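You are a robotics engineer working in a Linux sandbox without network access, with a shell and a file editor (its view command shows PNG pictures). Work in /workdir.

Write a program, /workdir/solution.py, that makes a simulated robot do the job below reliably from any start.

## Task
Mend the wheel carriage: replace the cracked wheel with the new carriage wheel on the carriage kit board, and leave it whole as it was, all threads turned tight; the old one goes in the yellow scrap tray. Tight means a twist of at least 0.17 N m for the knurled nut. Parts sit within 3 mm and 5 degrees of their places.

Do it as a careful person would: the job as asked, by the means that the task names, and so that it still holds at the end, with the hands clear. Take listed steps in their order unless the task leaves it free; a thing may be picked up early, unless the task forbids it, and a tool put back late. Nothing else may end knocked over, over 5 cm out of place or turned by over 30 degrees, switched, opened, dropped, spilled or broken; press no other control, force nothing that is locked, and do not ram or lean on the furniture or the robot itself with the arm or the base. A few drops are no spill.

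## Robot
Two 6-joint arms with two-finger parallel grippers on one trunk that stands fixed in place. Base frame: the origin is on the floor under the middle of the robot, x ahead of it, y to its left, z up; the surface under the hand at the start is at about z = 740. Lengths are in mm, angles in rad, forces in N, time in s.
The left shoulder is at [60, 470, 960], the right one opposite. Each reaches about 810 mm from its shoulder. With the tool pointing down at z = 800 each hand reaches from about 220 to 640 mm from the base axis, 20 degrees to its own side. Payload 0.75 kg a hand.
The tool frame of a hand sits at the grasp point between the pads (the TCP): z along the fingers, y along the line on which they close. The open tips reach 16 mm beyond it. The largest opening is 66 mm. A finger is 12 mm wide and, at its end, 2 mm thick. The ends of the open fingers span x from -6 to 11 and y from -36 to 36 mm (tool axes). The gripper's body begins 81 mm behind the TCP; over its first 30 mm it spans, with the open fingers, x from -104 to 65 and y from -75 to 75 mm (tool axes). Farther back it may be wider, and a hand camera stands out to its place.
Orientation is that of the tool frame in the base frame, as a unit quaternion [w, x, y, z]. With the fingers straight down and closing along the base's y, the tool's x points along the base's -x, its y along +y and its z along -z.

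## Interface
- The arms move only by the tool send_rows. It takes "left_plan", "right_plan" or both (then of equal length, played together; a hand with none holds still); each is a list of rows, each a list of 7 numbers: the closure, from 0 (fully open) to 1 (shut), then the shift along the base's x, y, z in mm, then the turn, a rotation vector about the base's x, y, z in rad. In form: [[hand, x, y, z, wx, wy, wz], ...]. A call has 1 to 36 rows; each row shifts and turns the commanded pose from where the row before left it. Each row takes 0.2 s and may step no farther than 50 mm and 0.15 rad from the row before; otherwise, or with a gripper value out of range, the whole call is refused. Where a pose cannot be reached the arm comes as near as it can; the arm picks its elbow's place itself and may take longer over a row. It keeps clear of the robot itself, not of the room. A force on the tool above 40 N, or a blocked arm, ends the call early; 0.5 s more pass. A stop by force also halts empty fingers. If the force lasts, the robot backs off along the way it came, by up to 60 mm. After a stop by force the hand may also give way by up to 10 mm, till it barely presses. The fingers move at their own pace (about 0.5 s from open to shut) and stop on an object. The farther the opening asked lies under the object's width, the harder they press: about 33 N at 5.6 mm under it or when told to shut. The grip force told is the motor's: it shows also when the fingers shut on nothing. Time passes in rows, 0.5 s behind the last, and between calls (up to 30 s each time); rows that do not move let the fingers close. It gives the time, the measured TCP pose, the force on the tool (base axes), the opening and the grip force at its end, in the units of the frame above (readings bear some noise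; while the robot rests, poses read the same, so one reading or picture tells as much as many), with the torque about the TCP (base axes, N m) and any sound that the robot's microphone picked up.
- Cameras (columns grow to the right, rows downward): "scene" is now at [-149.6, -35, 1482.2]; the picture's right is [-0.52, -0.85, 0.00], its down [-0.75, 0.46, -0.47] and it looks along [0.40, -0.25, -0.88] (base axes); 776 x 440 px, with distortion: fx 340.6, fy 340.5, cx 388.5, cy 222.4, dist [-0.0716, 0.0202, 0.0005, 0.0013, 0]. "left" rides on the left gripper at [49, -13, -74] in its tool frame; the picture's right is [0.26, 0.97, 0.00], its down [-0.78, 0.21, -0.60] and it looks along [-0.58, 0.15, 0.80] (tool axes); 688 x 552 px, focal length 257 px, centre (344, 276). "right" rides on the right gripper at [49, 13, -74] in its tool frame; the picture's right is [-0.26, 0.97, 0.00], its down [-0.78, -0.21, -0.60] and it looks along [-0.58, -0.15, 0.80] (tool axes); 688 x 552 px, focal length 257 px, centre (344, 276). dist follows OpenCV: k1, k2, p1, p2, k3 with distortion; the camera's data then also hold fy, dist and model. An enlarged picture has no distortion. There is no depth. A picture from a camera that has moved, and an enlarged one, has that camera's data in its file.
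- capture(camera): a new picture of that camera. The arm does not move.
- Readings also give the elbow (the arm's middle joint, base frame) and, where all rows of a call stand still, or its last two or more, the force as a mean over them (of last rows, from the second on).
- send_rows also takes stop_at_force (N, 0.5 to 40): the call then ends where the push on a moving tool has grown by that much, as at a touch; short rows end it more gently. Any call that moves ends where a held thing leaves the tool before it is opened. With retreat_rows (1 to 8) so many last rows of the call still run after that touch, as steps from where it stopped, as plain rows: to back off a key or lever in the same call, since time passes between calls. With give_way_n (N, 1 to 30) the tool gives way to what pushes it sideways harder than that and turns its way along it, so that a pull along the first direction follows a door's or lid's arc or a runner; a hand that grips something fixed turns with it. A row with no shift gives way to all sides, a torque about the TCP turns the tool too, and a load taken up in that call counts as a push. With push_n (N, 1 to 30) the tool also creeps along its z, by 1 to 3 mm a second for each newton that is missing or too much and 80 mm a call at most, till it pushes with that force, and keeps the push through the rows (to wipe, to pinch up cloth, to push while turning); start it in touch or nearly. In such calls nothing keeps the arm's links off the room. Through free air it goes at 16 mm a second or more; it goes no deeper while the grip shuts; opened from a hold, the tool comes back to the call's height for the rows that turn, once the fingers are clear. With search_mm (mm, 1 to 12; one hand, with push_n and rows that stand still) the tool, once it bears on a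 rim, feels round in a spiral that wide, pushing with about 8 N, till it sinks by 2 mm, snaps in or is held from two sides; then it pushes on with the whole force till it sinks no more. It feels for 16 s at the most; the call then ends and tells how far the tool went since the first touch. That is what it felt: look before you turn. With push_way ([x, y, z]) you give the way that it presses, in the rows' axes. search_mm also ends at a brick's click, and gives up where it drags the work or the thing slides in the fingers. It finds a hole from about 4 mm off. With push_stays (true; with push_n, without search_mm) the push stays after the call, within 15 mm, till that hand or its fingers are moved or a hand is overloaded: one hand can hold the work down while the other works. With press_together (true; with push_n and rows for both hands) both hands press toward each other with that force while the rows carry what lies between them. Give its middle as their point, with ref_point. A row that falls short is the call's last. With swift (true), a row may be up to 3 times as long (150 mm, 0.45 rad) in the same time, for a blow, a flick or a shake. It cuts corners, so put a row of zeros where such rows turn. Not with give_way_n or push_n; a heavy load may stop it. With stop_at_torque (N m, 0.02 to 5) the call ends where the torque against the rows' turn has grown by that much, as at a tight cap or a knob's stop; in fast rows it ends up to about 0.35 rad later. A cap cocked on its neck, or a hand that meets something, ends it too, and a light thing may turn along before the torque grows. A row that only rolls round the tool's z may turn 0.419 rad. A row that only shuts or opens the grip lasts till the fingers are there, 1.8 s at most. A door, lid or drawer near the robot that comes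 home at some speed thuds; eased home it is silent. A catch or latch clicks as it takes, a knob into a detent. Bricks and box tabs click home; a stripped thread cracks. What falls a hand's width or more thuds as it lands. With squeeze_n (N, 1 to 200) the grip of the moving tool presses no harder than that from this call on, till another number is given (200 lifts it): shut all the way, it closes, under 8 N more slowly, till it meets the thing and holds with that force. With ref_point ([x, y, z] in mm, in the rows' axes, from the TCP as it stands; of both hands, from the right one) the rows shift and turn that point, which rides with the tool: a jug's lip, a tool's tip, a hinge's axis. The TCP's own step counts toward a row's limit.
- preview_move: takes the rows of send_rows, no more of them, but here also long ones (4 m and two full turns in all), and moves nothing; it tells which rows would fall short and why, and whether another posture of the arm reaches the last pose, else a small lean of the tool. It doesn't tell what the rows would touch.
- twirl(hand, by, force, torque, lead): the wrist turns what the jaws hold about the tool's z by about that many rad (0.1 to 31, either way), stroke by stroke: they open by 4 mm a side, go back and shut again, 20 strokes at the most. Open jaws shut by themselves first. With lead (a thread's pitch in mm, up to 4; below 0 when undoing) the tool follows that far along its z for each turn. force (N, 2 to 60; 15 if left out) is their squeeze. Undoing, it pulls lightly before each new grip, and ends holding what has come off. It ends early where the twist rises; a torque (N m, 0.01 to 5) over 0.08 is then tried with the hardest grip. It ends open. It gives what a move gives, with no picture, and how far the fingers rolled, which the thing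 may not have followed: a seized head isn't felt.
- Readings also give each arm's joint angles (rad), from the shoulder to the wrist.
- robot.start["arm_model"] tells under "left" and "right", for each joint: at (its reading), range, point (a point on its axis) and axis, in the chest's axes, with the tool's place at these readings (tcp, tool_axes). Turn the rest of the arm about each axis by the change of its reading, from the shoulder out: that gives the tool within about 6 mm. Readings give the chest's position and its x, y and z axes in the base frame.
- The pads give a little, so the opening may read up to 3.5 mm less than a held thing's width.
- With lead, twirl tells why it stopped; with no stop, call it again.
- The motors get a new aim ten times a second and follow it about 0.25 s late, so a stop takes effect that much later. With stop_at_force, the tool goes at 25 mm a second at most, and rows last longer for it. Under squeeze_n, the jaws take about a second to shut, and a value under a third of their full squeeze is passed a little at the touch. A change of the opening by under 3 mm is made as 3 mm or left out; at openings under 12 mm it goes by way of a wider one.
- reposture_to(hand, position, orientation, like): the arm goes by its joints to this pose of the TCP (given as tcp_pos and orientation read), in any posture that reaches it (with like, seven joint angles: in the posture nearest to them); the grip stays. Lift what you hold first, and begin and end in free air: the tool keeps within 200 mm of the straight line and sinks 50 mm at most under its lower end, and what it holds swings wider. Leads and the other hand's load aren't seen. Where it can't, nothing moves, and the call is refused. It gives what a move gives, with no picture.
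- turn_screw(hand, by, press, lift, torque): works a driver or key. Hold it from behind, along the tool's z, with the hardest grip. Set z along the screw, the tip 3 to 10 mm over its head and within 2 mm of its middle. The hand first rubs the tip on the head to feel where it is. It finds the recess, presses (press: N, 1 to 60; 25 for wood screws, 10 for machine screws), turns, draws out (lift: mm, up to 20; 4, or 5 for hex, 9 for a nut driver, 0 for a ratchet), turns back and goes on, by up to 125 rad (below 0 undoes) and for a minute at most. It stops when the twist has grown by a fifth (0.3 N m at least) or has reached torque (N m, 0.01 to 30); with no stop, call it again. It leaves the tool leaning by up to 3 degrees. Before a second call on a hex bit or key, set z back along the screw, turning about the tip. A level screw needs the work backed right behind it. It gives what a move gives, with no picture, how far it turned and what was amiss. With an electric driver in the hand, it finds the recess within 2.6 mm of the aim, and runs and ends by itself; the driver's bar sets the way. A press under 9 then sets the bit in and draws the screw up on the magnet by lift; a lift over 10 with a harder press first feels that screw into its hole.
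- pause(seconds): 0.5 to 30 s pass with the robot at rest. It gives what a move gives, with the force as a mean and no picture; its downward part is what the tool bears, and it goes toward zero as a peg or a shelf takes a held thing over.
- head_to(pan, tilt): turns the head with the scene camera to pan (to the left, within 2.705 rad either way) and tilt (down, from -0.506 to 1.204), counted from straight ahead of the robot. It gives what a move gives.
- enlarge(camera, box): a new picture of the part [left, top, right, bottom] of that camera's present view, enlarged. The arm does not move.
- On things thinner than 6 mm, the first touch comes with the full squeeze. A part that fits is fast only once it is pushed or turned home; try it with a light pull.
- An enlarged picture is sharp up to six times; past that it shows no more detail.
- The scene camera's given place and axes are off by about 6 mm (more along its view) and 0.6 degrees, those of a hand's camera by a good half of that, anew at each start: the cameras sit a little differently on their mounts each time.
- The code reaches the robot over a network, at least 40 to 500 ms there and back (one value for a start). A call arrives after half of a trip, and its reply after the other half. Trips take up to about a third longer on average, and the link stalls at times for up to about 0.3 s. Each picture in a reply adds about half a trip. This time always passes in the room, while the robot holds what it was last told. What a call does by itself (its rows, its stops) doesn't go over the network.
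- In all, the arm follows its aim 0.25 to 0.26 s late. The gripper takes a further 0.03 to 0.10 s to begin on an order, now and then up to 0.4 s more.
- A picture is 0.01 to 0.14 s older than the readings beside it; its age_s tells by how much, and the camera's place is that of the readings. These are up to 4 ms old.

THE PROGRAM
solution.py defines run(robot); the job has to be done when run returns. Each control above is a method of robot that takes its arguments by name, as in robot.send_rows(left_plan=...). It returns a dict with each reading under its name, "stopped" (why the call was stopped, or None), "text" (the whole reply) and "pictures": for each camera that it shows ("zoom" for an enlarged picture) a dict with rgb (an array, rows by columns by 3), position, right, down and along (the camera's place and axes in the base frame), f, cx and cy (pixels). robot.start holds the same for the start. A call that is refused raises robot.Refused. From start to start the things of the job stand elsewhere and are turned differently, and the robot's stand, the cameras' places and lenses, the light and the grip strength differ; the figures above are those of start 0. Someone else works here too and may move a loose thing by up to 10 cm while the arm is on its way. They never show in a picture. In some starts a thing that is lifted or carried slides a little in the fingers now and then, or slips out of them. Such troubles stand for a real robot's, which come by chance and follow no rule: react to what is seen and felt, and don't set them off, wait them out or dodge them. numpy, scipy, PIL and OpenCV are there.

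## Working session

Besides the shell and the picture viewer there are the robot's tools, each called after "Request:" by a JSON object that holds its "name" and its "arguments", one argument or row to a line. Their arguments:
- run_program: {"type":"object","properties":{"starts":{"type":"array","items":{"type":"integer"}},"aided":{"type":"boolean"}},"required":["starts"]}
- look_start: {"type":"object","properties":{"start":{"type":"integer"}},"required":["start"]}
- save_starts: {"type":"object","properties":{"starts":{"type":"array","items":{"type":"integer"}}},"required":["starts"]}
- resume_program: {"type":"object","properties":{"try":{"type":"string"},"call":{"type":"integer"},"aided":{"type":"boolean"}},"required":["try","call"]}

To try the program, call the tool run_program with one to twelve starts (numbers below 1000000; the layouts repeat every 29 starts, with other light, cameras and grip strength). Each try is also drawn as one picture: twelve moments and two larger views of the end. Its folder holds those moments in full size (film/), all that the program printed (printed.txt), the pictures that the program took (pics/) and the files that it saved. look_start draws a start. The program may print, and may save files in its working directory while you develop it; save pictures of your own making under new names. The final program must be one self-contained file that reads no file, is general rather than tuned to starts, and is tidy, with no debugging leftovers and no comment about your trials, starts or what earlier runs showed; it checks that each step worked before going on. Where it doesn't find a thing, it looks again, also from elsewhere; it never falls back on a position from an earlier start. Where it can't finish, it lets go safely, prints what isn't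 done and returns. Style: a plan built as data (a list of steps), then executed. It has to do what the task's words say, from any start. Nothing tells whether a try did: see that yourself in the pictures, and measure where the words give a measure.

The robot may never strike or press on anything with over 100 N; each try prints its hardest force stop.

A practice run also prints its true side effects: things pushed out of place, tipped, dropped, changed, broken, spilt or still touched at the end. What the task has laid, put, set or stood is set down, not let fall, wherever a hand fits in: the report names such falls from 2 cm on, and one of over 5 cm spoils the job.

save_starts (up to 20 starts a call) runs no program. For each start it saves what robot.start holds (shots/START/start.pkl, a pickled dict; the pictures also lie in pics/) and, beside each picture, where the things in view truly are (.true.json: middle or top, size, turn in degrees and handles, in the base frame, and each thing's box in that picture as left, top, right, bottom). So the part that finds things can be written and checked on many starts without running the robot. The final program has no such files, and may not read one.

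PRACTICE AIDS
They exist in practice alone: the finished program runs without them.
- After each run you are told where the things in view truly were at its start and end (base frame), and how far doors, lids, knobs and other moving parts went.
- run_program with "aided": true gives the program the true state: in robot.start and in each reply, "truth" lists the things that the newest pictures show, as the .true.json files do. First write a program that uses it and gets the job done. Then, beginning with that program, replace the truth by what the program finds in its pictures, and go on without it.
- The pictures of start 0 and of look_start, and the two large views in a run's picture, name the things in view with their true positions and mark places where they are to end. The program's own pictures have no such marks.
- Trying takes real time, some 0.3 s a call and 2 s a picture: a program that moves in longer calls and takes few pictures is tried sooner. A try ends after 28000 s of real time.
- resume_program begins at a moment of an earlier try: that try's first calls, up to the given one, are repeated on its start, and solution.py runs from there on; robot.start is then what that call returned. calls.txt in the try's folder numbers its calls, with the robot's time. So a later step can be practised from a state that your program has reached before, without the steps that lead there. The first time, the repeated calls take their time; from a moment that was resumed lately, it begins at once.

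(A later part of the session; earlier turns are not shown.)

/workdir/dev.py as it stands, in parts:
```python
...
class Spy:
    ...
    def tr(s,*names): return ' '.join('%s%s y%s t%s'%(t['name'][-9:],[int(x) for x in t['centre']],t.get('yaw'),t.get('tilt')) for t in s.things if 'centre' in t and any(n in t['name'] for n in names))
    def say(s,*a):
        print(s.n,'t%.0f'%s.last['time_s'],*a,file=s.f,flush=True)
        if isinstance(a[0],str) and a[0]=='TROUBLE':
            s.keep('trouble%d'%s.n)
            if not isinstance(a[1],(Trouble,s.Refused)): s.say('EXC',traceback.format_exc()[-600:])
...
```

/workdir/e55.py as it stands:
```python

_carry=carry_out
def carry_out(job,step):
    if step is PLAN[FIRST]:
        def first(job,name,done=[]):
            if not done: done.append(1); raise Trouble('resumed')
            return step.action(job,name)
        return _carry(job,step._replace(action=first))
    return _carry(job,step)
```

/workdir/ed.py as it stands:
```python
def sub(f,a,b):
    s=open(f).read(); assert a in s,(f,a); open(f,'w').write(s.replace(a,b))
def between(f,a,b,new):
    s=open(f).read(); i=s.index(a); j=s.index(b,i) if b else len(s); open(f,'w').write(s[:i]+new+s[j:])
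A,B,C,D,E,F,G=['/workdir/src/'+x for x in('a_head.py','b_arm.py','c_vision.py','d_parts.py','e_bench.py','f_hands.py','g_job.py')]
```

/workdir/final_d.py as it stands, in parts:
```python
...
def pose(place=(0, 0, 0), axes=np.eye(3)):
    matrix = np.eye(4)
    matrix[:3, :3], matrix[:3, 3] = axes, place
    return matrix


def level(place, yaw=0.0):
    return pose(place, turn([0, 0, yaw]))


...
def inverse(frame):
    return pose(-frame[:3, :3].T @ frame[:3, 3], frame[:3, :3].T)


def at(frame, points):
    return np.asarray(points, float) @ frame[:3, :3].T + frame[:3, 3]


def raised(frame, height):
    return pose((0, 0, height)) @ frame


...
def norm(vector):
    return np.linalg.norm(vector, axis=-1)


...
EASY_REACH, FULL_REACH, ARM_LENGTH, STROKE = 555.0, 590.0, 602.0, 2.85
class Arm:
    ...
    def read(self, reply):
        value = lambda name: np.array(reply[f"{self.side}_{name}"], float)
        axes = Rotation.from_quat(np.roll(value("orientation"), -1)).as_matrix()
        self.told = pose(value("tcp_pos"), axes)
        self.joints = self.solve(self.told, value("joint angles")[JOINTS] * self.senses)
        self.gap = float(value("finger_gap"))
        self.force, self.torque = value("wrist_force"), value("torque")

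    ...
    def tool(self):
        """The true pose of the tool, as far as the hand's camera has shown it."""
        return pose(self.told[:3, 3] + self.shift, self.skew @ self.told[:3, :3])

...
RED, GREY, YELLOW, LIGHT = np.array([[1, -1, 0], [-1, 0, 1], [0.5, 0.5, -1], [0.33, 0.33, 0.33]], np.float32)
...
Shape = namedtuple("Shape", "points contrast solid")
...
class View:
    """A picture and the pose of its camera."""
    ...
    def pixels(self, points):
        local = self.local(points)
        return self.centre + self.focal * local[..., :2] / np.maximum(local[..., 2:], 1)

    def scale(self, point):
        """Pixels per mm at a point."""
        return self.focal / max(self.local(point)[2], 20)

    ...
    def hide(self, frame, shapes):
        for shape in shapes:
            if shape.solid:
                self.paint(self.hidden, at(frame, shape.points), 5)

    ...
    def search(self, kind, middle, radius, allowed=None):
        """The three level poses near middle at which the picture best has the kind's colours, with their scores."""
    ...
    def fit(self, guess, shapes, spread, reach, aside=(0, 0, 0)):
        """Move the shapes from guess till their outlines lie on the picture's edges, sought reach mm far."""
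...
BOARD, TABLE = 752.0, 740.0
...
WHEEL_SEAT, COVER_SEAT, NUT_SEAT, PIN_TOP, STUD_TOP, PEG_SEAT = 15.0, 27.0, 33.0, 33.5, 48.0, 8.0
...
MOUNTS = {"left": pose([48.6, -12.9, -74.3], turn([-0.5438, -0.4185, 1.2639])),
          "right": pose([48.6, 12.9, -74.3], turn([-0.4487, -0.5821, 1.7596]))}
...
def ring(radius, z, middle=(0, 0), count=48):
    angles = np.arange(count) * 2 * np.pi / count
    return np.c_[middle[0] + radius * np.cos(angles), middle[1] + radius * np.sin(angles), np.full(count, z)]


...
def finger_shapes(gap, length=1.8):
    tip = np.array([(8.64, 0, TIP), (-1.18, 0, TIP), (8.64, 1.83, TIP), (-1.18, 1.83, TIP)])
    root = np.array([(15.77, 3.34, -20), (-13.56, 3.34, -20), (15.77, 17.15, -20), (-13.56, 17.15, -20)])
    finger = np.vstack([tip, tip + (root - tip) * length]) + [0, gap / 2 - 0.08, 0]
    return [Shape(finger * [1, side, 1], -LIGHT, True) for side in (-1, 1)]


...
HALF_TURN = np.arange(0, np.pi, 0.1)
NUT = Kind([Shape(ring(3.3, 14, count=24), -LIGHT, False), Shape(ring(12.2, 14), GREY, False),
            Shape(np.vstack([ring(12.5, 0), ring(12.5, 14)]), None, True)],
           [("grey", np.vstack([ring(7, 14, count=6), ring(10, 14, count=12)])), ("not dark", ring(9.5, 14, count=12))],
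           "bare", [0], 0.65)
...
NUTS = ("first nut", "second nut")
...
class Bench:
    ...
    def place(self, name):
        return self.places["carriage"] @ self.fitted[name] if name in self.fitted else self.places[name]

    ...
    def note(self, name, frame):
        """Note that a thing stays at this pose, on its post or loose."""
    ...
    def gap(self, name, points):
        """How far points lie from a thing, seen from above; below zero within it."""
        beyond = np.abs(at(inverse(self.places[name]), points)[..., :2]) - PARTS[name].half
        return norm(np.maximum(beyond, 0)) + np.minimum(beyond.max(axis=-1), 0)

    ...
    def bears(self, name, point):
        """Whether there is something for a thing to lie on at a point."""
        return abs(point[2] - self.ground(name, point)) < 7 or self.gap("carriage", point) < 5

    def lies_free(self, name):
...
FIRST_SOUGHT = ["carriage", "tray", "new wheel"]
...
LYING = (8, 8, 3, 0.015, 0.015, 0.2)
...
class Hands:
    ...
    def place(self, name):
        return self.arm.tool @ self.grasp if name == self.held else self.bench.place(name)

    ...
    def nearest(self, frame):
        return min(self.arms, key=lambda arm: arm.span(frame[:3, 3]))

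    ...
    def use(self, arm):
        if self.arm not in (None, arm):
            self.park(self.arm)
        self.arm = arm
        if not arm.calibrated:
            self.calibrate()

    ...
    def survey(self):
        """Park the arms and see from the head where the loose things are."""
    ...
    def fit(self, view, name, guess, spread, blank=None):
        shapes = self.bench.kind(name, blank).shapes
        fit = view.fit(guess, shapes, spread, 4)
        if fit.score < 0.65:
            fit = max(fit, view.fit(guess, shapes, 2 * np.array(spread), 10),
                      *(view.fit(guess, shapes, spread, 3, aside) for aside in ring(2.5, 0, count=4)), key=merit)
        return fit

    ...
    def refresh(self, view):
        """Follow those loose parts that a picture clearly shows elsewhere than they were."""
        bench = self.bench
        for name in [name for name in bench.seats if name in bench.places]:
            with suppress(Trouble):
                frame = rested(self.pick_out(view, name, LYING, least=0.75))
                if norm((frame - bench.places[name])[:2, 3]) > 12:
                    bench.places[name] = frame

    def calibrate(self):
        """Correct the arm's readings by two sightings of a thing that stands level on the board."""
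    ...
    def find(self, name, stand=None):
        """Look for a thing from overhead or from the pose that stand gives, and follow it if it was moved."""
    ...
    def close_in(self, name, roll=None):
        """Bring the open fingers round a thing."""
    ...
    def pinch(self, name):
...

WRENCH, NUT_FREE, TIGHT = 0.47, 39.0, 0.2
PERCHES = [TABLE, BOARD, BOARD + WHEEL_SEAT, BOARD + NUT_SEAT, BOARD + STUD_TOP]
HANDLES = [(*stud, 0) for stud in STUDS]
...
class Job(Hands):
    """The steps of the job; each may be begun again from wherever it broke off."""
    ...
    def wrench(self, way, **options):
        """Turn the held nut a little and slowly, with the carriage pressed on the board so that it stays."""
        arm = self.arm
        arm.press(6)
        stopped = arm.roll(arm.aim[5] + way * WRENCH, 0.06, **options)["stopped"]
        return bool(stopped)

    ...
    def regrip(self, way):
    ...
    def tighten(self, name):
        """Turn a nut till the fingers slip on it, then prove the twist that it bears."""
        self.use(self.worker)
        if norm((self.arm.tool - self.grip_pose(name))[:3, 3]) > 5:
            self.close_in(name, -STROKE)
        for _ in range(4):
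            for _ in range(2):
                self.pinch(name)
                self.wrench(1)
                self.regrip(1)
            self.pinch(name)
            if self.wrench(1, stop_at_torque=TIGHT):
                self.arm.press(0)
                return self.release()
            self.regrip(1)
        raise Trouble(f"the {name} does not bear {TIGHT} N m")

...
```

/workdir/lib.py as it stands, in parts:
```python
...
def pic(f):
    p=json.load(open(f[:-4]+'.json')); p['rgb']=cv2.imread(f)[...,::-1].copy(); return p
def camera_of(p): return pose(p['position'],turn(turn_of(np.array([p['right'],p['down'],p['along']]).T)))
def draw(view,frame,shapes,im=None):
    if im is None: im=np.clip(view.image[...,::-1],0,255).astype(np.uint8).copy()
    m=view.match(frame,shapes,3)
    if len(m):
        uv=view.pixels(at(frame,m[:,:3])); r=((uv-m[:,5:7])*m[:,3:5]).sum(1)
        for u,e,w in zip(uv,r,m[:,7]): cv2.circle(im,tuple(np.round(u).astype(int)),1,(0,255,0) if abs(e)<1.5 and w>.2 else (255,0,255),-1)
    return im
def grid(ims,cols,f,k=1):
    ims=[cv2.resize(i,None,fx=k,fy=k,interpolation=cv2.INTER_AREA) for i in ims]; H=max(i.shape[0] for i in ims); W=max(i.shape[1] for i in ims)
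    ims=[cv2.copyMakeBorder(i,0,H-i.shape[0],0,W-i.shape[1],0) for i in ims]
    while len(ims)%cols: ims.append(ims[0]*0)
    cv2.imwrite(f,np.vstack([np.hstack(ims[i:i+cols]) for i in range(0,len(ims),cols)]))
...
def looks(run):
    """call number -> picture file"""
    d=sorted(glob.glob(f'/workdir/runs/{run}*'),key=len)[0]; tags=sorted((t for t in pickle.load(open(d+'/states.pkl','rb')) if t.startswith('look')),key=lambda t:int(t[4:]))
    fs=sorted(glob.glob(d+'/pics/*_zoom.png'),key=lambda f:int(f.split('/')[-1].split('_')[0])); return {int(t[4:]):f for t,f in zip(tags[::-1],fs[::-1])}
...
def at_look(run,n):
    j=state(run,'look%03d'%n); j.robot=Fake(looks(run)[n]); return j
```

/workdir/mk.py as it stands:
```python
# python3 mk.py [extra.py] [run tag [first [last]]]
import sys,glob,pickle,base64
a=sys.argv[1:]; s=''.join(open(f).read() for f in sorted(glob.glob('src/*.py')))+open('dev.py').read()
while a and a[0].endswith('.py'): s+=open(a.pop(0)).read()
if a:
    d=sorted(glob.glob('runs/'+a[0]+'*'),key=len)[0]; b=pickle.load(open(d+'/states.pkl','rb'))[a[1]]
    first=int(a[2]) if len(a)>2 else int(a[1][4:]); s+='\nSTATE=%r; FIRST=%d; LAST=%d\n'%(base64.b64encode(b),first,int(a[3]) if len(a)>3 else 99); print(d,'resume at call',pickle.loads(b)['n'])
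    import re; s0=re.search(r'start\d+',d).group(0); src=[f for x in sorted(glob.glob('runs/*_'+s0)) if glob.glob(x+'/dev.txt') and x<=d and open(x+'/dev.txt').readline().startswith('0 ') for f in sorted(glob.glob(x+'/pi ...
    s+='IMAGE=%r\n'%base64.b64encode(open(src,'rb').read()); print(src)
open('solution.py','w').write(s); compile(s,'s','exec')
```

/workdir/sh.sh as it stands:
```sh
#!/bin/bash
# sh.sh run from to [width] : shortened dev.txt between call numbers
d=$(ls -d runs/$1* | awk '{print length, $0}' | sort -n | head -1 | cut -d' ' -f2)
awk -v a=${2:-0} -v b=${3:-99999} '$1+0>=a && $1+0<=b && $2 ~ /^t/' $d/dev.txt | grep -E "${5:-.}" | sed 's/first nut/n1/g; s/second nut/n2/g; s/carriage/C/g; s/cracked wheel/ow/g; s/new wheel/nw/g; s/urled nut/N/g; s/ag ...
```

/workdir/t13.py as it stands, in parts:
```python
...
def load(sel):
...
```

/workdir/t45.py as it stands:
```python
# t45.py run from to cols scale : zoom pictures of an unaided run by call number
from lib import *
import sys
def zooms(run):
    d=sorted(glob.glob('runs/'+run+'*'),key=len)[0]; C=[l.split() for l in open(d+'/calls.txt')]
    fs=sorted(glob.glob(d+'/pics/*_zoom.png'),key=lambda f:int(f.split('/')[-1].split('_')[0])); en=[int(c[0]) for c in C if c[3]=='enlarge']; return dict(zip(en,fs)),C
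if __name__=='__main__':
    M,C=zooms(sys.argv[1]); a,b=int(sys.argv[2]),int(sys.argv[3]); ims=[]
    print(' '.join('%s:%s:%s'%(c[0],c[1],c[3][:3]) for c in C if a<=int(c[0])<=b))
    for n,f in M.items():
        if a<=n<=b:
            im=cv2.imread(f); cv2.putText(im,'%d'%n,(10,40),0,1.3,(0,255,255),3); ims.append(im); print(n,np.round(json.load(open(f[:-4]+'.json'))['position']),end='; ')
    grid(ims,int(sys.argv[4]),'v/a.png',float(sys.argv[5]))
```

View /workdir/v/a.png

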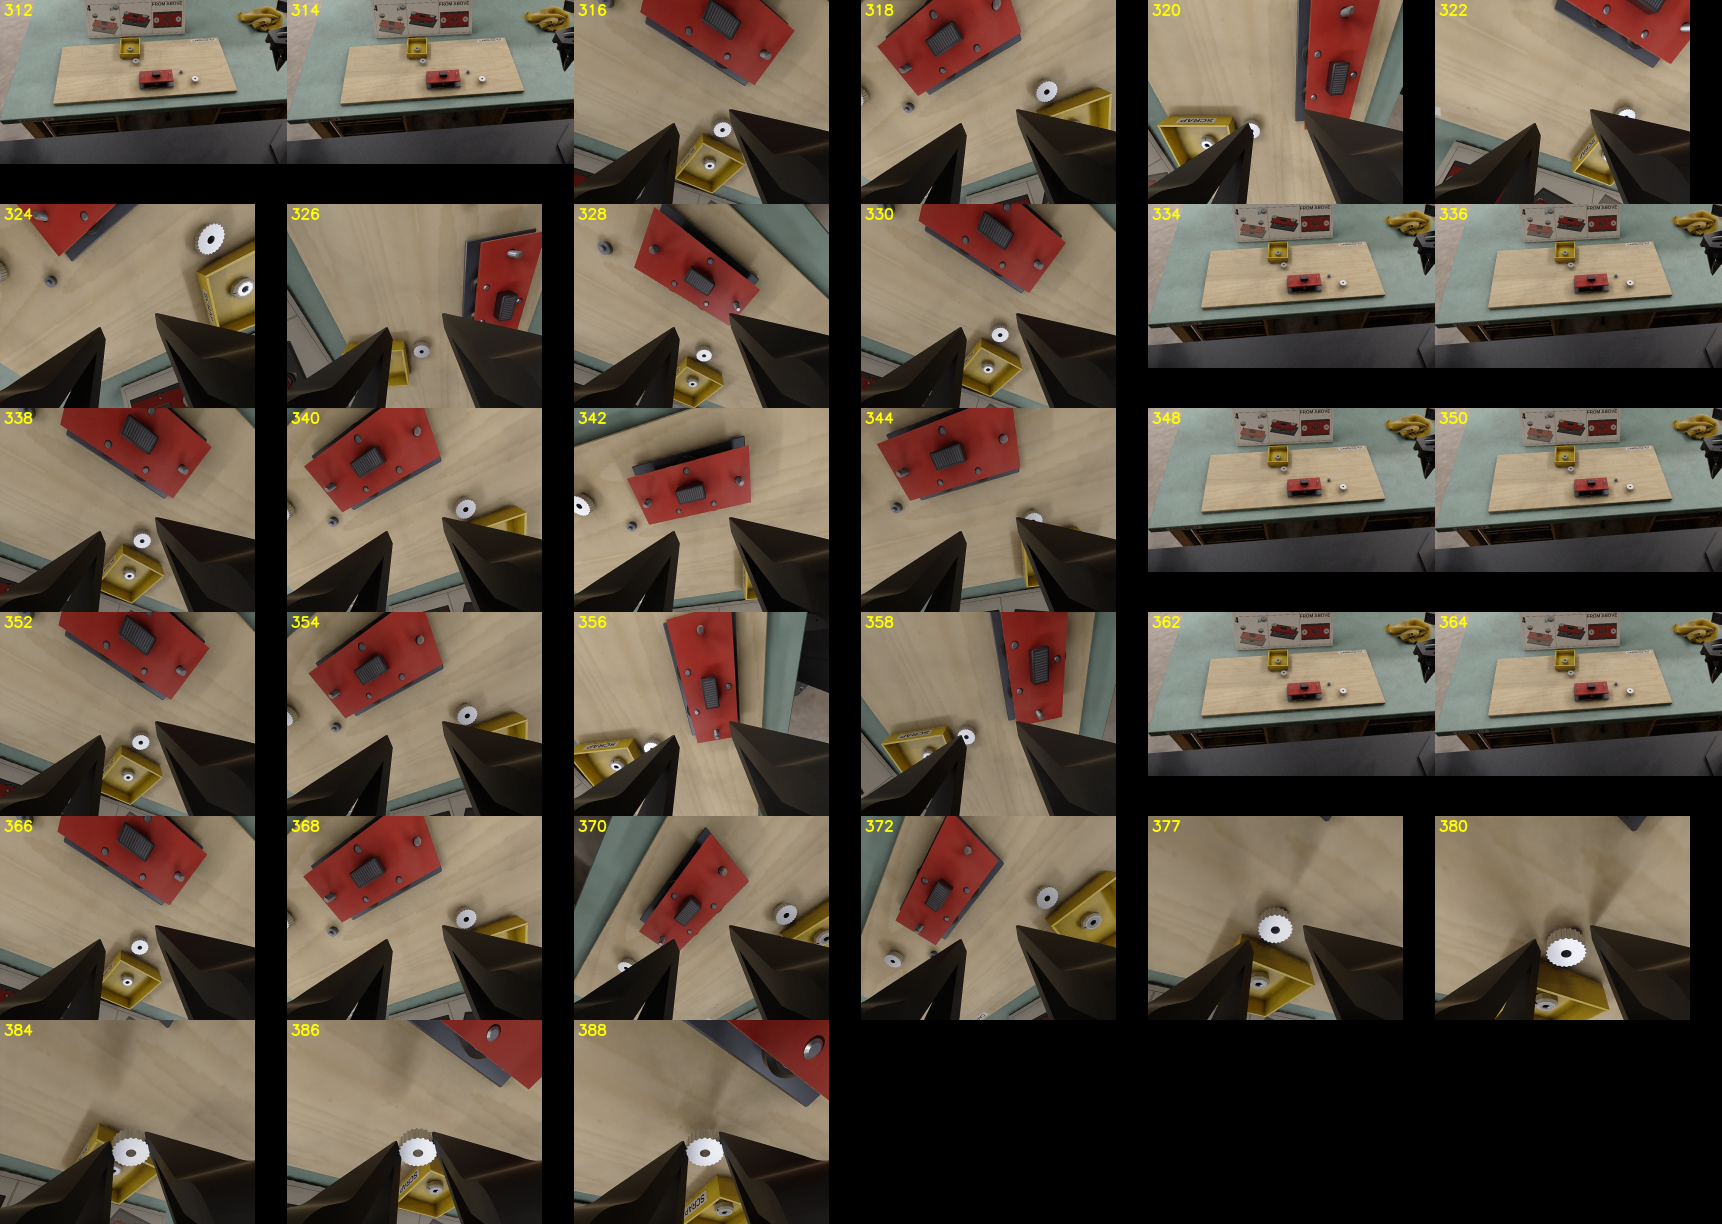

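```bash
cd /workdir && cat > t59.py <<'E'
from lib import *
from t45 import zooms
M,C=zooms('053_start133'); ims=[]
def ground(v,u,w,z=766):
    d=v.frame[:3,:3]@np.r_[(np.array([u,w])-v.centre)/v.focal,1]; p=v.frame[:3,3]+d*(z-v.frame[2,3])/d[2]; return p-[0,0,14]
for n,u,w in ((316,722-574,130),(318,1046-861,91),(324,211,239-204),(326,421-287,351-204),(328,704-574,355-204),(330,1000-861,335-204),(338,142,540-408),(340,466-287,509-408),(358,966-861,736-612),(372,1047-861,898-816)):
    p=pic(M[n]); v=View(p,camera_of(p)); v.hide(v.frame@inverse(MOUNTS['right']),finger_shapes(35)); mid=ground(v,u/.37,w/.37)
    s,g=v.search(NUT,mid,20)[0]; fits=[v.fit(x,NUT.shapes,LYING,6) for x in (g,raised(g,-1.5),raised(g,1.5))]; f=max(fits,key=merit)
    print(n,mid.round(),'search %.2f'%s,['%.2f/%d'%(x.score,x.edges) for x in fits],f.frame[:3,3],'scale %.2f'%v.scale(mid))
    im=draw(v,f.frame,NUT.shapes); c=v.pixels(mid+[0,0,12]).astype(int).clip(50,[im.shape[1]-50,im.shape[0]-50]); ims.append(cv2.resize(im[c[1]-50:c[1]+50,c[0]-50:c[0]+50],(250,250),interpolation=cv2.INTER_CUBIC))
grid(ims,5,'v/a.png')
E
python3 t59.py
```

```text
316 [510. -18. 752.] search 0.60 ['0.26/9', '0.26/9', '0.26/9'] [509.46 -18.02 751.98] scale 1.74
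318 [510. -21. 752.] search 1.00 ['0.58/31', '0.58/31', '0.59/32'] [510.11 -21.49 754.34] scale 2.04
324 [513. -16. 752.] search 1.00 ['0.46/33', '0.46/33', '0.46/34'] [513.03 -16.76 753.86] scale 2.43
326 [509. -14. 752.] search 1.00 ['0.86/31', '0.81/29', '0.95/35'] [507.49 -13.81 754.37] scale 1.59
328 [509. -23. 752.] search 0.93 ['0.22/8', '0.20/7', '0.22/8'] [509.99 -22.45 751.87] scale 1.56
330 [508. -19. 752.] search 1.00 ['0.22/9', '0.22/9', '0.22/9'] [508.29 -19.1  751.95] scale 1.70
338 [507. -20. 752.] search 1.00 ['0.22/9', '0.22/9', '0.21/9'] [508.81 -19.07 751.93] scale 1.74
340 [510. -21. 752.] search 0.84 ['0.76/31', '0.76/31', '0.80/32'] [509.04 -21.46 754.34] scale 1.95
358 [505. -21. 752.] search 0.53 ['0.34/10', '0.45/13', '0.43/13'] [504.4  -18.19 750.71] scale 1.75
372 [510. -23. 752.] search 1.00 ['0.77/43', '0.70/39', '0.79/45'] [509.62 -23.13 754.66] scale 2.08
```

View /workdir/v/a.png

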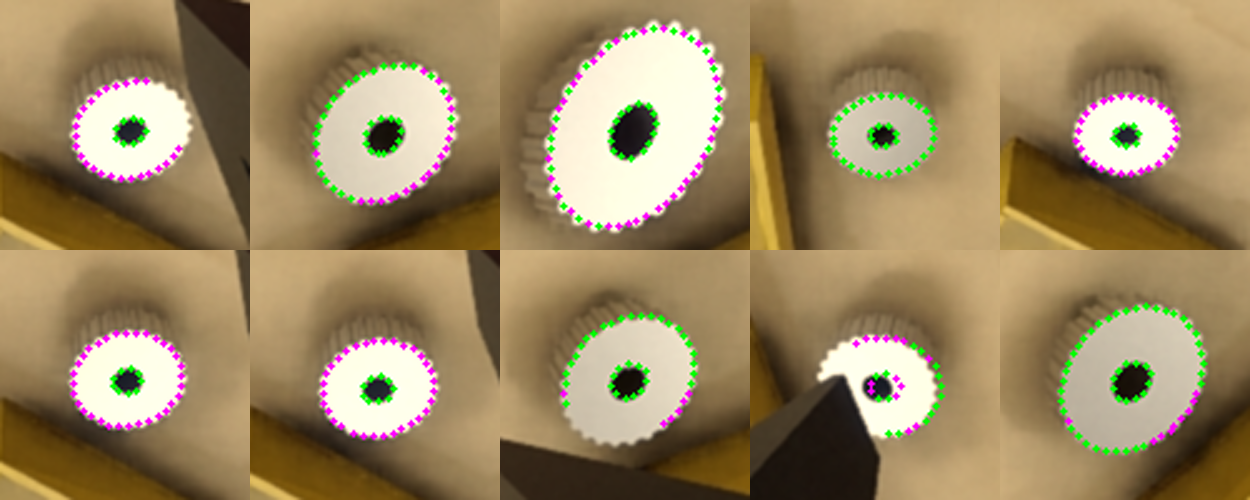

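```bash
cd /workdir && cat > t60.py <<'E'
from lib import *
from t45 import zooms
import random,os
from multiprocessing import Pool
PALE=np.array([-0.6,0,1],np.float32)
V={'old':GREY,'l.3':[GREY,0.3*LIGHT],'l.2':[GREY,0.2*LIGHT],'pale':[GREY,PALE],'paleonly':PALE}
def shapes(c): return [NUT.shapes[0],NUT.shapes[1]._replace(contrast=c),NUT.shapes[2]]
def one(run):
    d=sorted(glob.glob(f'/workdir/runs/{run}*'),key=len)[0]; S=pickle.load(open(d+'/states.pkl','rb')); L=looks(run); out=[]
    for n in sorted(L)[::3]:
        j=at_look(run,n); j.robot.say=lambda *a:None
        if j.arm is None or j.arm.mount is None or not j.arm.calibrated: continue
        p=pic(L[n])
        if p['position'][2]>1300: continue
        v=View(p,j.arm.tool@j.arm.mount); v.hide(j.arm.tool,finger_shapes(j.arm.gap))
        for nut in NUTS:
            try: g=j.place(nut)
            except KeyError: continue
            c=v.pixels(at(g,[0,0,14]))
            if not (40<c[0]<640 and 40<c[1]<500) or v.hidden[int(c[1]),int(c[0])]: continue
            fs=[v.fit(g,shapes(c),LYING,6) for c in V.values()]
            if max(f.score for f in fs)>0.5: out.append(('held' if nut==j.held else 'fit' if nut in j.bench.fitted else 'loose',[f.score for f in fs],[(f.frame-fs[0].frame)[:3,3] for f in fs],run,n))
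    return out
if __name__=='__main__':
    runs=[os.path.basename(d) for d in glob.glob('runs/04[79]_*')+glob.glob('runs/038_*')]
    R=sum(Pool(os.cpu_count()).map(one,runs),[]); pickle.dump(R,open('nutv.pkl','wb')); print(list(V))
    for k in('held','fit','loose'):
        s=np.array([r[1] for r in R if r[0]==k]); d=np.array([r[2] for r in R if r[0]==k and r[1][0]>0.7])
        print(k,len(s),'mean',s.mean(0),'<.5',(s<.5).sum(0),'<.7',(s<.7).sum(0),'shift p50',np.percentile(norm(d),50,axis=0),'p95',np.percentile(norm(d),95,axis=0),'dz',d[...,2].mean(0))
    M,C=zooms('053_start133')
    for n in (316,318,324,326,328,330,338,340,372):
        p=pic(M[n]); v=View(p,camera_of(p)); v.hide(v.frame@inverse(MOUNTS['right']),finger_shapes(35)); s,g=v.search(NUT,np.array([509,-19,752.]),20)[0]
        print(n,['%.2f/%d'%v.fit(g,shapes(c),LYING,6)[1:] for c in V.values()])
E
nproc; time OMP_NUM_THREADS=1 timeout 550 python3 t60.py
```

```text
2
['old', 'l.3', 'l.2', 'pale', 'paleonly']
held 120 mean [0.81 0.83 0.83 0.83 0.69] <.5 [ 5  0  0  0 30] <.7 [28 24 23 22 43] shift p50 [0.   0.03 0.02 0.06 0.36] p95 [0.   0.31 0.28 0.53 3.98] dz [ 0.   -0.01  0.01 -0.07 -0.08]
fit 422 mean [0.9  0.92 0.91 0.9  0.88] <.5 [1 0 0 0 0] <.7 [37 23 25 35 45] shift p50 [0.   0.   0.   0.23 0.5 ] p95 [0.   1.71 1.21 2.12 2.12] dz [ 0.   -0.16 -0.07 -0.33 -0.35]
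loose 271 mean [0.89 0.95 0.95 0.96 0.97] <.5 [7 7 7 5 0] <.7 [34  9 10  9  4] shift p50 [0.   0.16 0.01 0.51 0.6 ] p95 [0.   1.61 1.23 1.95 2.05] dz [ 0.   -0.26 -0.14 -0.49 -0.53]
316 ['0.26/9', '0.97/34', '0.97/34', '0.89/31', '0.89/31']
318 ['0.62/33', '0.94/51', '0.96/51', '0.96/52', '0.96/52']
324 ['0.47/34', '0.44/32', '0.44/32', '0.36/26', '0.36/26']
326 ['0.97/35', '0.92/33', '0.92/33', '0.97/35', '0.97/35']
328 ['0.22/8', '1.00/36', '1.00/36', '1.00/36', '1.00/36']
330 ['0.22/9', '1.00/41', '1.00/41', '1.00/41', '1.00/41']
338 ['0.22/9', '1.00/42', '1.00/42', '0.98/41', '0.98/41']
340 ['0.78/32', '1.00/40', '1.00/40', '1.00/40', '1.00/40']
372 ['0.75/42', '0.96/54', '0.89/50', '0.96/54', '0.96/54']
real	0m36.058s
user	1m5.964s
sys	0m1.783s
```

```bash
cd /workdir && python3 - <<'E'
from ed import *
sub(D,'Shape(ring(12.2, 14), GREY, False),','Shape(ring(12.2, 14), [GREY, 0.2 * LIGHT], False),')
E
python3 t45.py 053_start127 86 175 6 0.37
```

```text
86:158.6:enl 87:167.1:sen 88:168.7:sen 89:170.6:sen 90:172.2:sen 91:174.1:sen 92:174.2:enl 93:176.4:sen 94:178.0:sen 95:179.7:sen 96:181.4:sen 97:183.0:sen 98:184.7:sen 99:184.8:enl 100:186.8:sen 101:187.8:sen 102:188.9:sen 103:191.1:sen 104:192.2:sen 105:196.7:sen 106:197.7:sen 107:199.9:sen 108:202.4:rep 109:203.2:rep 110:204.4:hea 111:204.5:enl 112:206.3:hea 113:206.4:enl 114:211.5:sen 115:211.6:enl 116:214.4:sen 117:214.5:enl 118:217.2:sen 119:217.4:enl 120:219.2:sen 121:219.4:enl 122:221.6:sen 123:223.3:sen 124:223.4:enl 125:225.6:sen 126:225.7:enl 127:226.8:sen 128:229.7:sen 129:229.8:enl 130:231.8:sen 131:234.2:sen 132:234.3:enl 133:236.5:sen 134:236.6:enl 135:238.6:sen 136:241.0:sen 137:242.9:sen 138:245.9:sen 139:246.0:enl 140:248.2:sen 141:250.4:rep 142:251.2:rep 143:252.3:hea 144:252.5:enl 145:254.7:hea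 146:254.8:enl 147:257.1:hea 148:257.2:enl 149:259.3:hea 150:259.5:enl 151:264.1:sen 152:264.2:enl 153:267.8:sen 154:267.9:enl 155:270.5:sen 156:270.6:enl 157:277.2:sen 158:278.9:sen 159:280.5:sen 160:280.7:enl 161:282.4:sen 162:284.5:sen 163:286.2:sen 164:286.3:enl 165:288.1:sen 166:289.1:sen 167:290.2:sen 168:292.4:sen 169:293.5:sen 170:298.0:sen 171:299.1:sen 172:300.5:sen 173:304.0:sen 174:304.1:enl 175:305.3:sen
86 [391.  72. 949.]; 92 [476.  28. 897.]; 99 [477.  27. 880.]; 111 [-130.   -6. 1493.]; 113 [-130.   -6. 1493.]; 115 [391.  68. 954.]; 117 [366.  97. 950.]; 119 [399.  74. 950.]; 121 [397.  75. 951.]; 124 [396.  58. 900.]; 126 [395.  58. 879.]; 129 [393.  61. 889.]; 132 [413. 157. 901.]; 134 [416. 157. 874.]; 139 [416. 156. 898.]; 144 [-130.   -6. 1493.]; 146 [-135.  -18. 1489.]; 148 [-133.    7. 1489.]; 150 [-130.   -6. 1493.]; 152 [427. 146. 948.]; 154 [416. 169. 956.]; 156 [458. 175. 951.]; 160 [509. 126. 900.]; 164 [512. 125. 879.]; 174 [512. 125. 878.]; 
```

View /workdir/v/a.png

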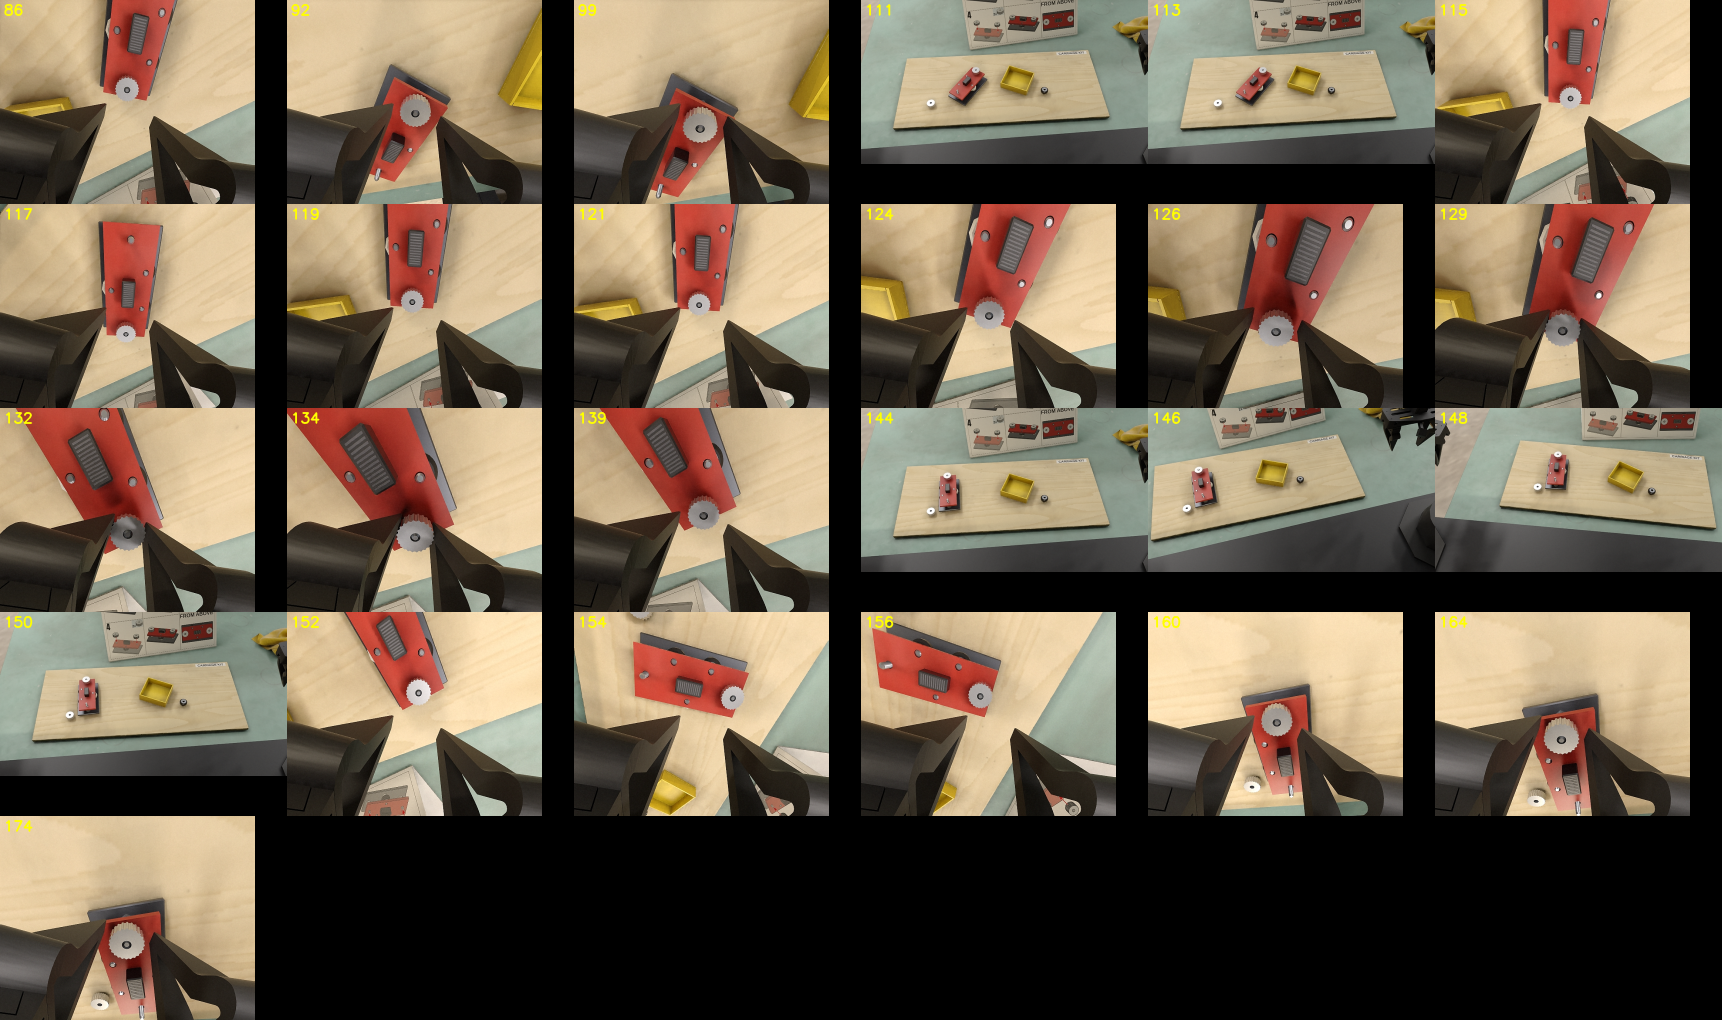

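```bash
cd /workdir && python3 - <<'E'
from ed import *
sub(G,'''            with suppress(Trouble):
                self.find("carriage")

''','''            with suppress(Trouble):
                self.find("carriage")
            if name in self.bench.places:
                self.bench.note(name, self.place(name))

''')
E
cat > e56.py <<'E'

def before(job,i):
    if i==FIRST:
        job.bench.places['carriage']=pose((10,12,0))@job.bench.places['carriage']
def extra(job): job.robot.say('fitted',list(job.bench.fitted),list(job.bench.places))
E
ls -d runs/047*; python3 mk.py e55.py e56.py 047_start119 step3 3 4
```

```text
runs/047_start119
runs/047_start120
runs/047_start119 resume at call 108
runs/047_start119/pics/005_zoom.png
```

Request:
{"name": "resume_program", "arguments": {
  "try": "047_start119",
  "call": 108,
  "aided": true
}}

```text
start 119: the program ran to its end; ended at 345 s after 84 calls; force stops 0; side effects: none; picture: runs/054_start119/film.png
truly, at the start (base frame, mm): carriage plate middle [426.0, 53.0, 776.0], turned -79.0 degrees; carriage wheel middle [374.0, -171.0, 766.0], turned -90.0 degrees; carriage cover middle [426.0, 53.0, 789.0], turned -79.0 degrees; knurled nut middle [417.0, 100.0, 792.0], turned -79.0 degrees; knurled nut middle [436.0, 6.0, 792.0], turned -79.0 degrees; cracked wheel middle [408.0, 49.0, 772.0], turned -79.0 degrees; yellow scrap tray top [283.0, -137.0, 756.0], turned -80.0 degrees; carriage kit board middle [414.0, -31.0, 752.0], turned -90.0 degrees; scrap tray middle [283.0, -137.0, 765.0], turned -80.0 degrees; leaflet middle [676.0, -143.0, 873.0], turned -90.0 degrees
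truly, at the end (base frame, mm): carriage plate middle [396.0, 79.0, 776.0], turned -77.0 degrees; carriage wheel middle [409.0, 103.0, 772.0], turned -77.0 degrees; carriage wheel middle [418.0, 64.0, 772.0], turned -77.0 degrees; carriage wheel middle [374.0, -171.0, 766.0], turned -90.0 degrees; carriage cover middle [395.0, 79.0, 789.0], turned -77.0 degrees; knurled nut middle [389.0, 191.0, 759.0], turned -127.0 degrees; knurled nut middle [471.0, 114.0, 759.0], turned -114.0 degrees; cracked wheel middle [377.0, 75.0, 772.0], turned -77.0 degrees; yellow scrap tray top [283.0, -137.0, 756.0], turned -80.0 degrees; carriage kit board middle [414.0, -31.0, 752.0], turned -90.0 degrees; scrap tray middle [283.0, -137.0, 765.0], turned -80.0 degrees; leaflet middle [676.0, -143.0, 873.0], turned -90.0 degrees
Trying to take off the second nut: resumed
```

```bash
cd /workdir && ./sh.sh 054_start119 108 150 200 | grep -v -E "spot |pick (nw|n1)" | head -24; ./sh.sh 054_start119 185 200 200 | tail -4
```

```text
108 === step 3 take off the n2
108 TROUBLE resumed
117 sight n2 [416. 47. 785.] [('1.00/74', [405.0, 36.0, 785.0]), ('1.00/81', [404.0, 39.0, 799.0])]
117 sight upended n2 [416. 47. 785.] []
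119 pick C 0.71 [0.05 0.04 0.04 0.03 0.86 0.04 0.99 0.06 0.86 0.04 0.99 0.05] 317 [396.88 82.13 751.99] moved [-11.43 -12.19 -0.43] yaw -80.3
119 pick n2 0.16 [1.] 24 [404.52 35.26 785.46] moved [-0.67 -0.34 0.07] yaw 1.0
121 pick C 0.56 [0.99 0.05 0.83 0.05 0.83 0.05 0.99 0.05 0.83 0.05 0.99 0.05] 367 [396.64 83.63 752.3] moved [-0.24 1.5 0.31] yaw -80.8
121 roll 2.85
124 see C 1.00/265 [1.1 -1.41 0.09] [-0.3 -1. 0.6] n2 0.98/86 [0.23 -0.08 -0.6] [0. 0. -0.1] local [48.12 0.21 32.79]
127 see C 1.00/233 [-0.03 -0.05 -0.09] [-0.2 -0.9 0.1] n2 0.91/93 [0.08 0.07 -0.06] [-0. 0. -0.] local [47.95 0.09 32.73]
128 pinch n2 23.2 [0.83 0. 18.66]
130 wrenched 2.38 [-3.5 4.2 12.5] [-0.04 0.03 -0.11] {} False
132 rolled -2.83 [4.2 -3. 9.5] [-0.05 0.12 -0.1]
136 see C 1.00/232 [-0.25 -0. 0.28] [-0.1 -0.9 0.1] n2 0.98/98 [0.1 0.05 0.46] [-0. 0. 0.4] local [47.97 0.11 33.59]
136 P[397, 82, 776] y-80.0 t0 N[389, 191, 759] y-127.0 t0 N[406, 34, 793] y-115.0 t0
137 pinch n2 22.9 [-0.19 0. 19.64]
139 rolled -2.83 [-1.5 2.4 7.1] [-0.01 0.2 -0.05]
143 see C 1.00/233 [-0.04 -0.04 0.25] [-0.1 -0.9 0.1] n2 0.92/90 [-0. 0.13 0.54] [-0. 0. 0.1] local [47.88 0.03 34.33]
144 P[397, 82, 776] y-80.0 t0 N[389, 191, 759] y-127.0 t0 N[406, 35, 794] y-149.0 t0
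145 pinch n2 22.9 [0.51 0. 19.99]
147 rolled -2.84 [-1.7 1.4 7.3] [-0.02 0.2 -0.09]
189 put n2 [-1.11 -0.53 0.22] [-3.3 2.1 0.6]
192 see n2 0.97/86 [0.08 -0.33 0.22] [0. -0. 2.]
192 === end
192 fitted ['cover', 'ow'] ['tray', 'nw', 'peg', 'C', 'n1', 'n2']
```

```bash
cd /workdir && python3 - <<'E'
from ed import *
sub(E,'''        """Whether there is something for a thing to lie on at a point."""
        return abs(point[2] - self.ground(name, point)) < 7 or self.gap("carriage", point) < 5
''','''        """Whether there is something for a round part to lie on at a point."""
        on_carriage = self.gap("carriage", point) < 5 and point[2] < BOARD + STUD_TOP - 4
        return on_carriage or abs(point[2] - self.ground(name, point)) < 7
''')
E
cat > e57.py <<'E'

def run(robot):
    robot=Spy(robot); job=Job(robot); robot.job=job
    FIRST_SOUGHT[:]=['carriage','tray']
    try:
        try: job.survey()
        except KeyError: job.bench.places['peg']=level((300,-300,752))
        job.worker=job.nearest(job.place('carriage')); job.use(job.worker)
        for nut in NUTS:
            job.close_in(nut,-STROKE); print(nut,'before',robot.tr('plate','nut'))
            job.pinch(nut); st=job.wrench(1,stop_at_torque=0.17); job.regrip(1); print(' 0.17 N m: stopped',st,robot.tr('plate','nut'))
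            job.pinch(nut); job.wrench(1); job.regrip(1); print(' full twist',robot.tr('plate','nut'))
    except Exception: print(traceback.format_exc()[-500:])
E
python3 mk.py e57.py && echo built
```

```text
built
```

Request:
{"name": "resume_program", "arguments": {
  "try": "053_start127",
  "call": 658,
  "aided": true
}}

```text
start 127: the program ran to its end; ended at 1265 s after 79 calls; force stops 0; side effects: none; picture: runs/055_start127/film.png
truly, at the start (base frame, mm): carriage plate middle [391.0, 81.0, 776.0], turned -46.0 degrees; carriage wheel middle [390.0, 108.0, 772.0], turned -46.0 degrees; carriage wheel middle [418.0, 79.0, 772.0], turned -46.0 degrees; carriage wheel middle [365.0, -175.0, 766.0], turned -91.0 degrees; carriage cover middle [391.0, 81.0, 789.0], turned -46.0 degrees; knurled nut middle [358.0, 115.0, 792.0], turned -46.0 degrees; knurled nut middle [425.0, 47.0, 792.0], turned -46.0 degrees; cracked wheel middle [378.0, 67.0, 772.0], turned -46.0 degrees; yellow scrap tray top [414.0, -92.0, 756.0], turned 64.0 degrees; scrap tray middle [414.0, -92.0, 765.0], turned 64.0 degrees; carriage kit board middle [408.0, -35.0, 752.0], turned -91.0 degrees
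truly, at the end (base frame, mm): carriage plate middle [391.0, 80.0, 776.0], turned -45.0 degrees; carriage wheel middle [390.0, 107.0, 772.0], turned -45.0 degrees; carriage wheel middle [418.0, 78.0, 772.0], turned -44.0 degrees; carriage cover middle [391.0, 79.0, 789.0], turned -45.0 degrees; knurled nut middle [357.0, 114.0, 792.0], turned 33.0 degrees; knurled nut middle [425.0, 46.0, 792.0], turned -133.0 degrees; cracked wheel middle [408.0, -95.0, 761.0], turned -27.0 degrees; yellow scrap tray top [414.0, -93.0, 756.0], turned 64.0 degrees; carriage kit board middle [408.0, -36.0, 752.0], turned -91.0 degrees; scrap tray middle [414.0, -93.0, 765.0], turned 64.0 degrees; leaflet middle [704.0, -132.0, 873.0], turned -84.0 degrees
first nut before age plate[393, 79, 776] y-45.0 t0 urled nut[359, 113, 792] y34.0 t0 urled nut[427, 45, 792] y-132.0 t0
 0.17 N m: stopped True age plate[393, 79, 776] y-45.0 t0 urled nut[359, 113, 792] y34.0 t0 urled nut[427, 45, 792] y-132.0 t0
 full twist age plate[392, 79, 776] y-45.0 t0 urled nut[358, 113, 792] y33.0 t0 urled nut[426, 45, 792] y-131.0 t0
second nut before age plate[392, 79, 776] y-45.0 t0 urled nut[358, 113, 792] y33.0 t0 urled nut[426, 45, 792] y-131.0 t0
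 0.17 N m: stopped True age plate[391, 80, 776] y-45.0 t0 urled nut[357, 114, 792] y33.0 t0 urled nut[425, 46, 792] y-131.0 t0
 full twist age plate[391, 80, 776] y-45.0 t0 urled nut[357, 114, 792] y33.0 t0 urled nut[425, 46, 792] y-133.0 t0
```

Request:
{"name": "resume_program", "arguments": {
  "try": "053_start124",
  "call": 604,
  "aided": true
}}

```text
start 124: the program ran to its end; ended at 1381 s after 80 calls; force stops 0; side effects: none; picture: runs/056_start124/film.png
truly, at the start (base frame, mm): carriage plate middle [373.0, -61.0, 776.0], turned -46.0 degrees; carriage wheel middle [374.0, -160.0, 766.0], turned -86.0 degrees; carriage cover middle [373.0, -61.0, 789.0], turned -46.0 degrees; knurled nut middle [339.0, -27.0, 792.0], turned -46.0 degrees; knurled nut middle [406.0, -96.0, 792.0], turned -46.0 degrees; cracked wheel middle [359.0, -74.0, 772.0], turned -46.0 degrees; yellow scrap tray top [353.0, -248.0, 756.0], turned -14.0 degrees; scrap tray middle [353.0, -248.0, 765.0], turned -14.0 degrees; carriage kit board middle [405.0, -17.0, 752.0], turned -86.0 degrees
truly, at the end (base frame, mm): carriage plate middle [363.0, -67.0, 776.0], turned -47.0 degrees; carriage wheel middle [363.0, -41.0, 772.0], turned -46.0 degrees; carriage wheel middle [390.0, -70.0, 772.0], turned -46.0 degrees; carriage wheel middle [349.0, -81.0, 772.0], turned -81.0 degrees; carriage cover middle [363.0, -68.0, 789.0], turned -47.0 degrees; knurled nut middle [330.0, -32.0, 792.0], turned 52.0 degrees; knurled nut middle [396.0, -102.0, 792.0], turned 59.0 degrees; cracked wheel middle [349.0, -252.0, 761.0], turned -60.0 degrees; yellow scrap tray top [353.0, -248.0, 756.0], turned -14.0 degrees; carriage kit board middle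 [405.0, -17.0, 752.0], turned -86.0 degrees; scrap tray middle [353.0, -248.0, 765.0], turned -14.0 degrees; leaflet middle [723.0, -77.0, 873.0], turned -95.0 degrees
first nut before age plate[364, -67, 776] y-45.0 t0 urled nut[331, -33, 792] y54.0 t0 urled nut[398, -101, 792] y64.0 t0
 0.17 N m: stopped True age plate[364, -67, 776] y-45.0 t0 urled nut[331, -33, 792] y54.0 t0 urled nut[398, -101, 792] y64.0 t0
 full twist age plate[363, -68, 776] y-47.0 t0 urled nut[330, -33, 792] y52.0 t0 urled nut[396, -103, 792] y63.0 t0
second nut before age plate[363, -68, 776] y-47.0 t0 urled nut[330, -33, 792] y52.0 t0 urled nut[396, -103, 792] y63.0 t0
 0.17 N m: stopped True age plate[363, -68, 776] y-47.0 t0 urled nut[330, -33, 792] y52.0 t0 urled nut[396, -103, 792] y59.0 t0
 full twist age plate[363, -67, 776] y-47.0 t0 urled nut[330, -32, 792] y52.0 t0 urled nut[396, -102, 792] y59.0 t0
```

```bash
cd /workdir && cat > t61.py <<'E'
import glob,re
for d in sorted(glob.glob('runs/038_*')+glob.glob('runs/04[79]_*')):
    L=open(d+'/dev.txt').read().split('\n'); out=[]; seq=None; last=None
    for l in L:
        m=re.search(r'plate\[[^]]*\] y(\S+) t\d+ urled nut\[[^]]*\] y(\S+) t\d+ urled nut\[[^]]*\] y(\S+)',l)
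        if m:
            p,a,b=map(float,m.groups()); last=(a-p,b-p)
            if seq is not None: seq.append(last)
        if '=== ' in l:
            if seq: out.append((seq,marks))
            seq=[last] if 'tighten' in l else None; marks=''
        if 'wrenched' in l and seq is not None: marks+='S' if l.endswith('True') else 'p' if 'stop_at' in l else 'w'
    s=''
    for seq,marks in out:
        dl=[[((y[k]-x[k]+180)%360-180) for x,y in zip(seq,seq[1:])] for k in (0,1)]; k=max((0,1),key=lambda k:sum(map(abs,dl[k])))
        s+='  %-10s %-28s'%(marks,' '.join('%d'%v for v in dl[k]))
    print(d[5:].ljust(14),s)
E
python3 t61.py
```

```text
038_start10      wwS        -12 0                         wwS        -13 -1                      
038_start14      wwS        -7 0                          wwS        -5 -2                       
038_start19      wwS        -6 -3                         wwS        -14 -1                      
038_start22      wwS        -11 -3                        wwS        -7 0                        
038_start23      wwS        -6 -4                         wwS        -8 -1                       
038_start24      wwS        -6 -6                         wwpwwpwwS  -11 0 0 -1 0 0 -1 0         
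038_start25      wwS        -13 -3                        wwS        -11 0                       
038_start26      wwS        -14 -1                        wwS        -12 0                       
038_start27      wwS        -6 0                          wwS        -8 -1                       
038_start28      wwS        -12 1                         wwS        -7 -3                       
047_start119     wwS        -12 0                         wwS        -2 -1                       
047_start120     wwS        -6 -2                         wwS        -9 0                        
049_start11      wwS        -9 -5                         wwS        -5 -1                       
049_start13    
049_start15      wwS        -6 0                          wwS        -10 -1                      
049_start18    
049_start5     
049_start6       wwS        -11 -2                        wwS        -8 -1                       
049_start8       wwS        -7 0                          wwS        -4 0                        
049_start9     
```

```bash
cd /workdir && python3 - <<'E'
from ed import *
sub(G,'WRENCH, NUT_FREE, TIGHT = 0.47, 39.0, 0.2\n','WRENCH, NUT_FREE, TIGHT = 0.47, 39.0, 0.17\n')
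sub(G,'''        """Turn a nut till the fingers slip on it, then prove the twist that it bears."""''','''        """Turn a nut till the fingers slip on it, then prove the twist that it bears, with a margin if they can."""''')
sub(G,'''        for _ in range(4):
            for _ in range(2):
                self.pinch(name)
''','''        for margin in (0.03, 0.03, 0.015, 0.0):
            for _ in range(3):
                self.pinch(name)
''')
sub(G,'stop_at_torque=TIGHT)','stop_at_torque=TIGHT + margin)')
E
cat sm.sh; python3 mk.py && echo built
```

```text
#!/bin/bash
# sm.sh RUNNO : troubles and stops of each start
for d in runs/$1_start*; do echo "== $d $(tail -1 $d/dev.txt | cut -c1-40)"; grep -E "TROUBLE|EXC|FAILED|TXT" $d/dev.txt | grep -v "torque grew" | sed 's/the commanded pose is now the measured one//; s/  */ /g' | cut -c1-${2:-150} | head -${3:-8}; done
built
```

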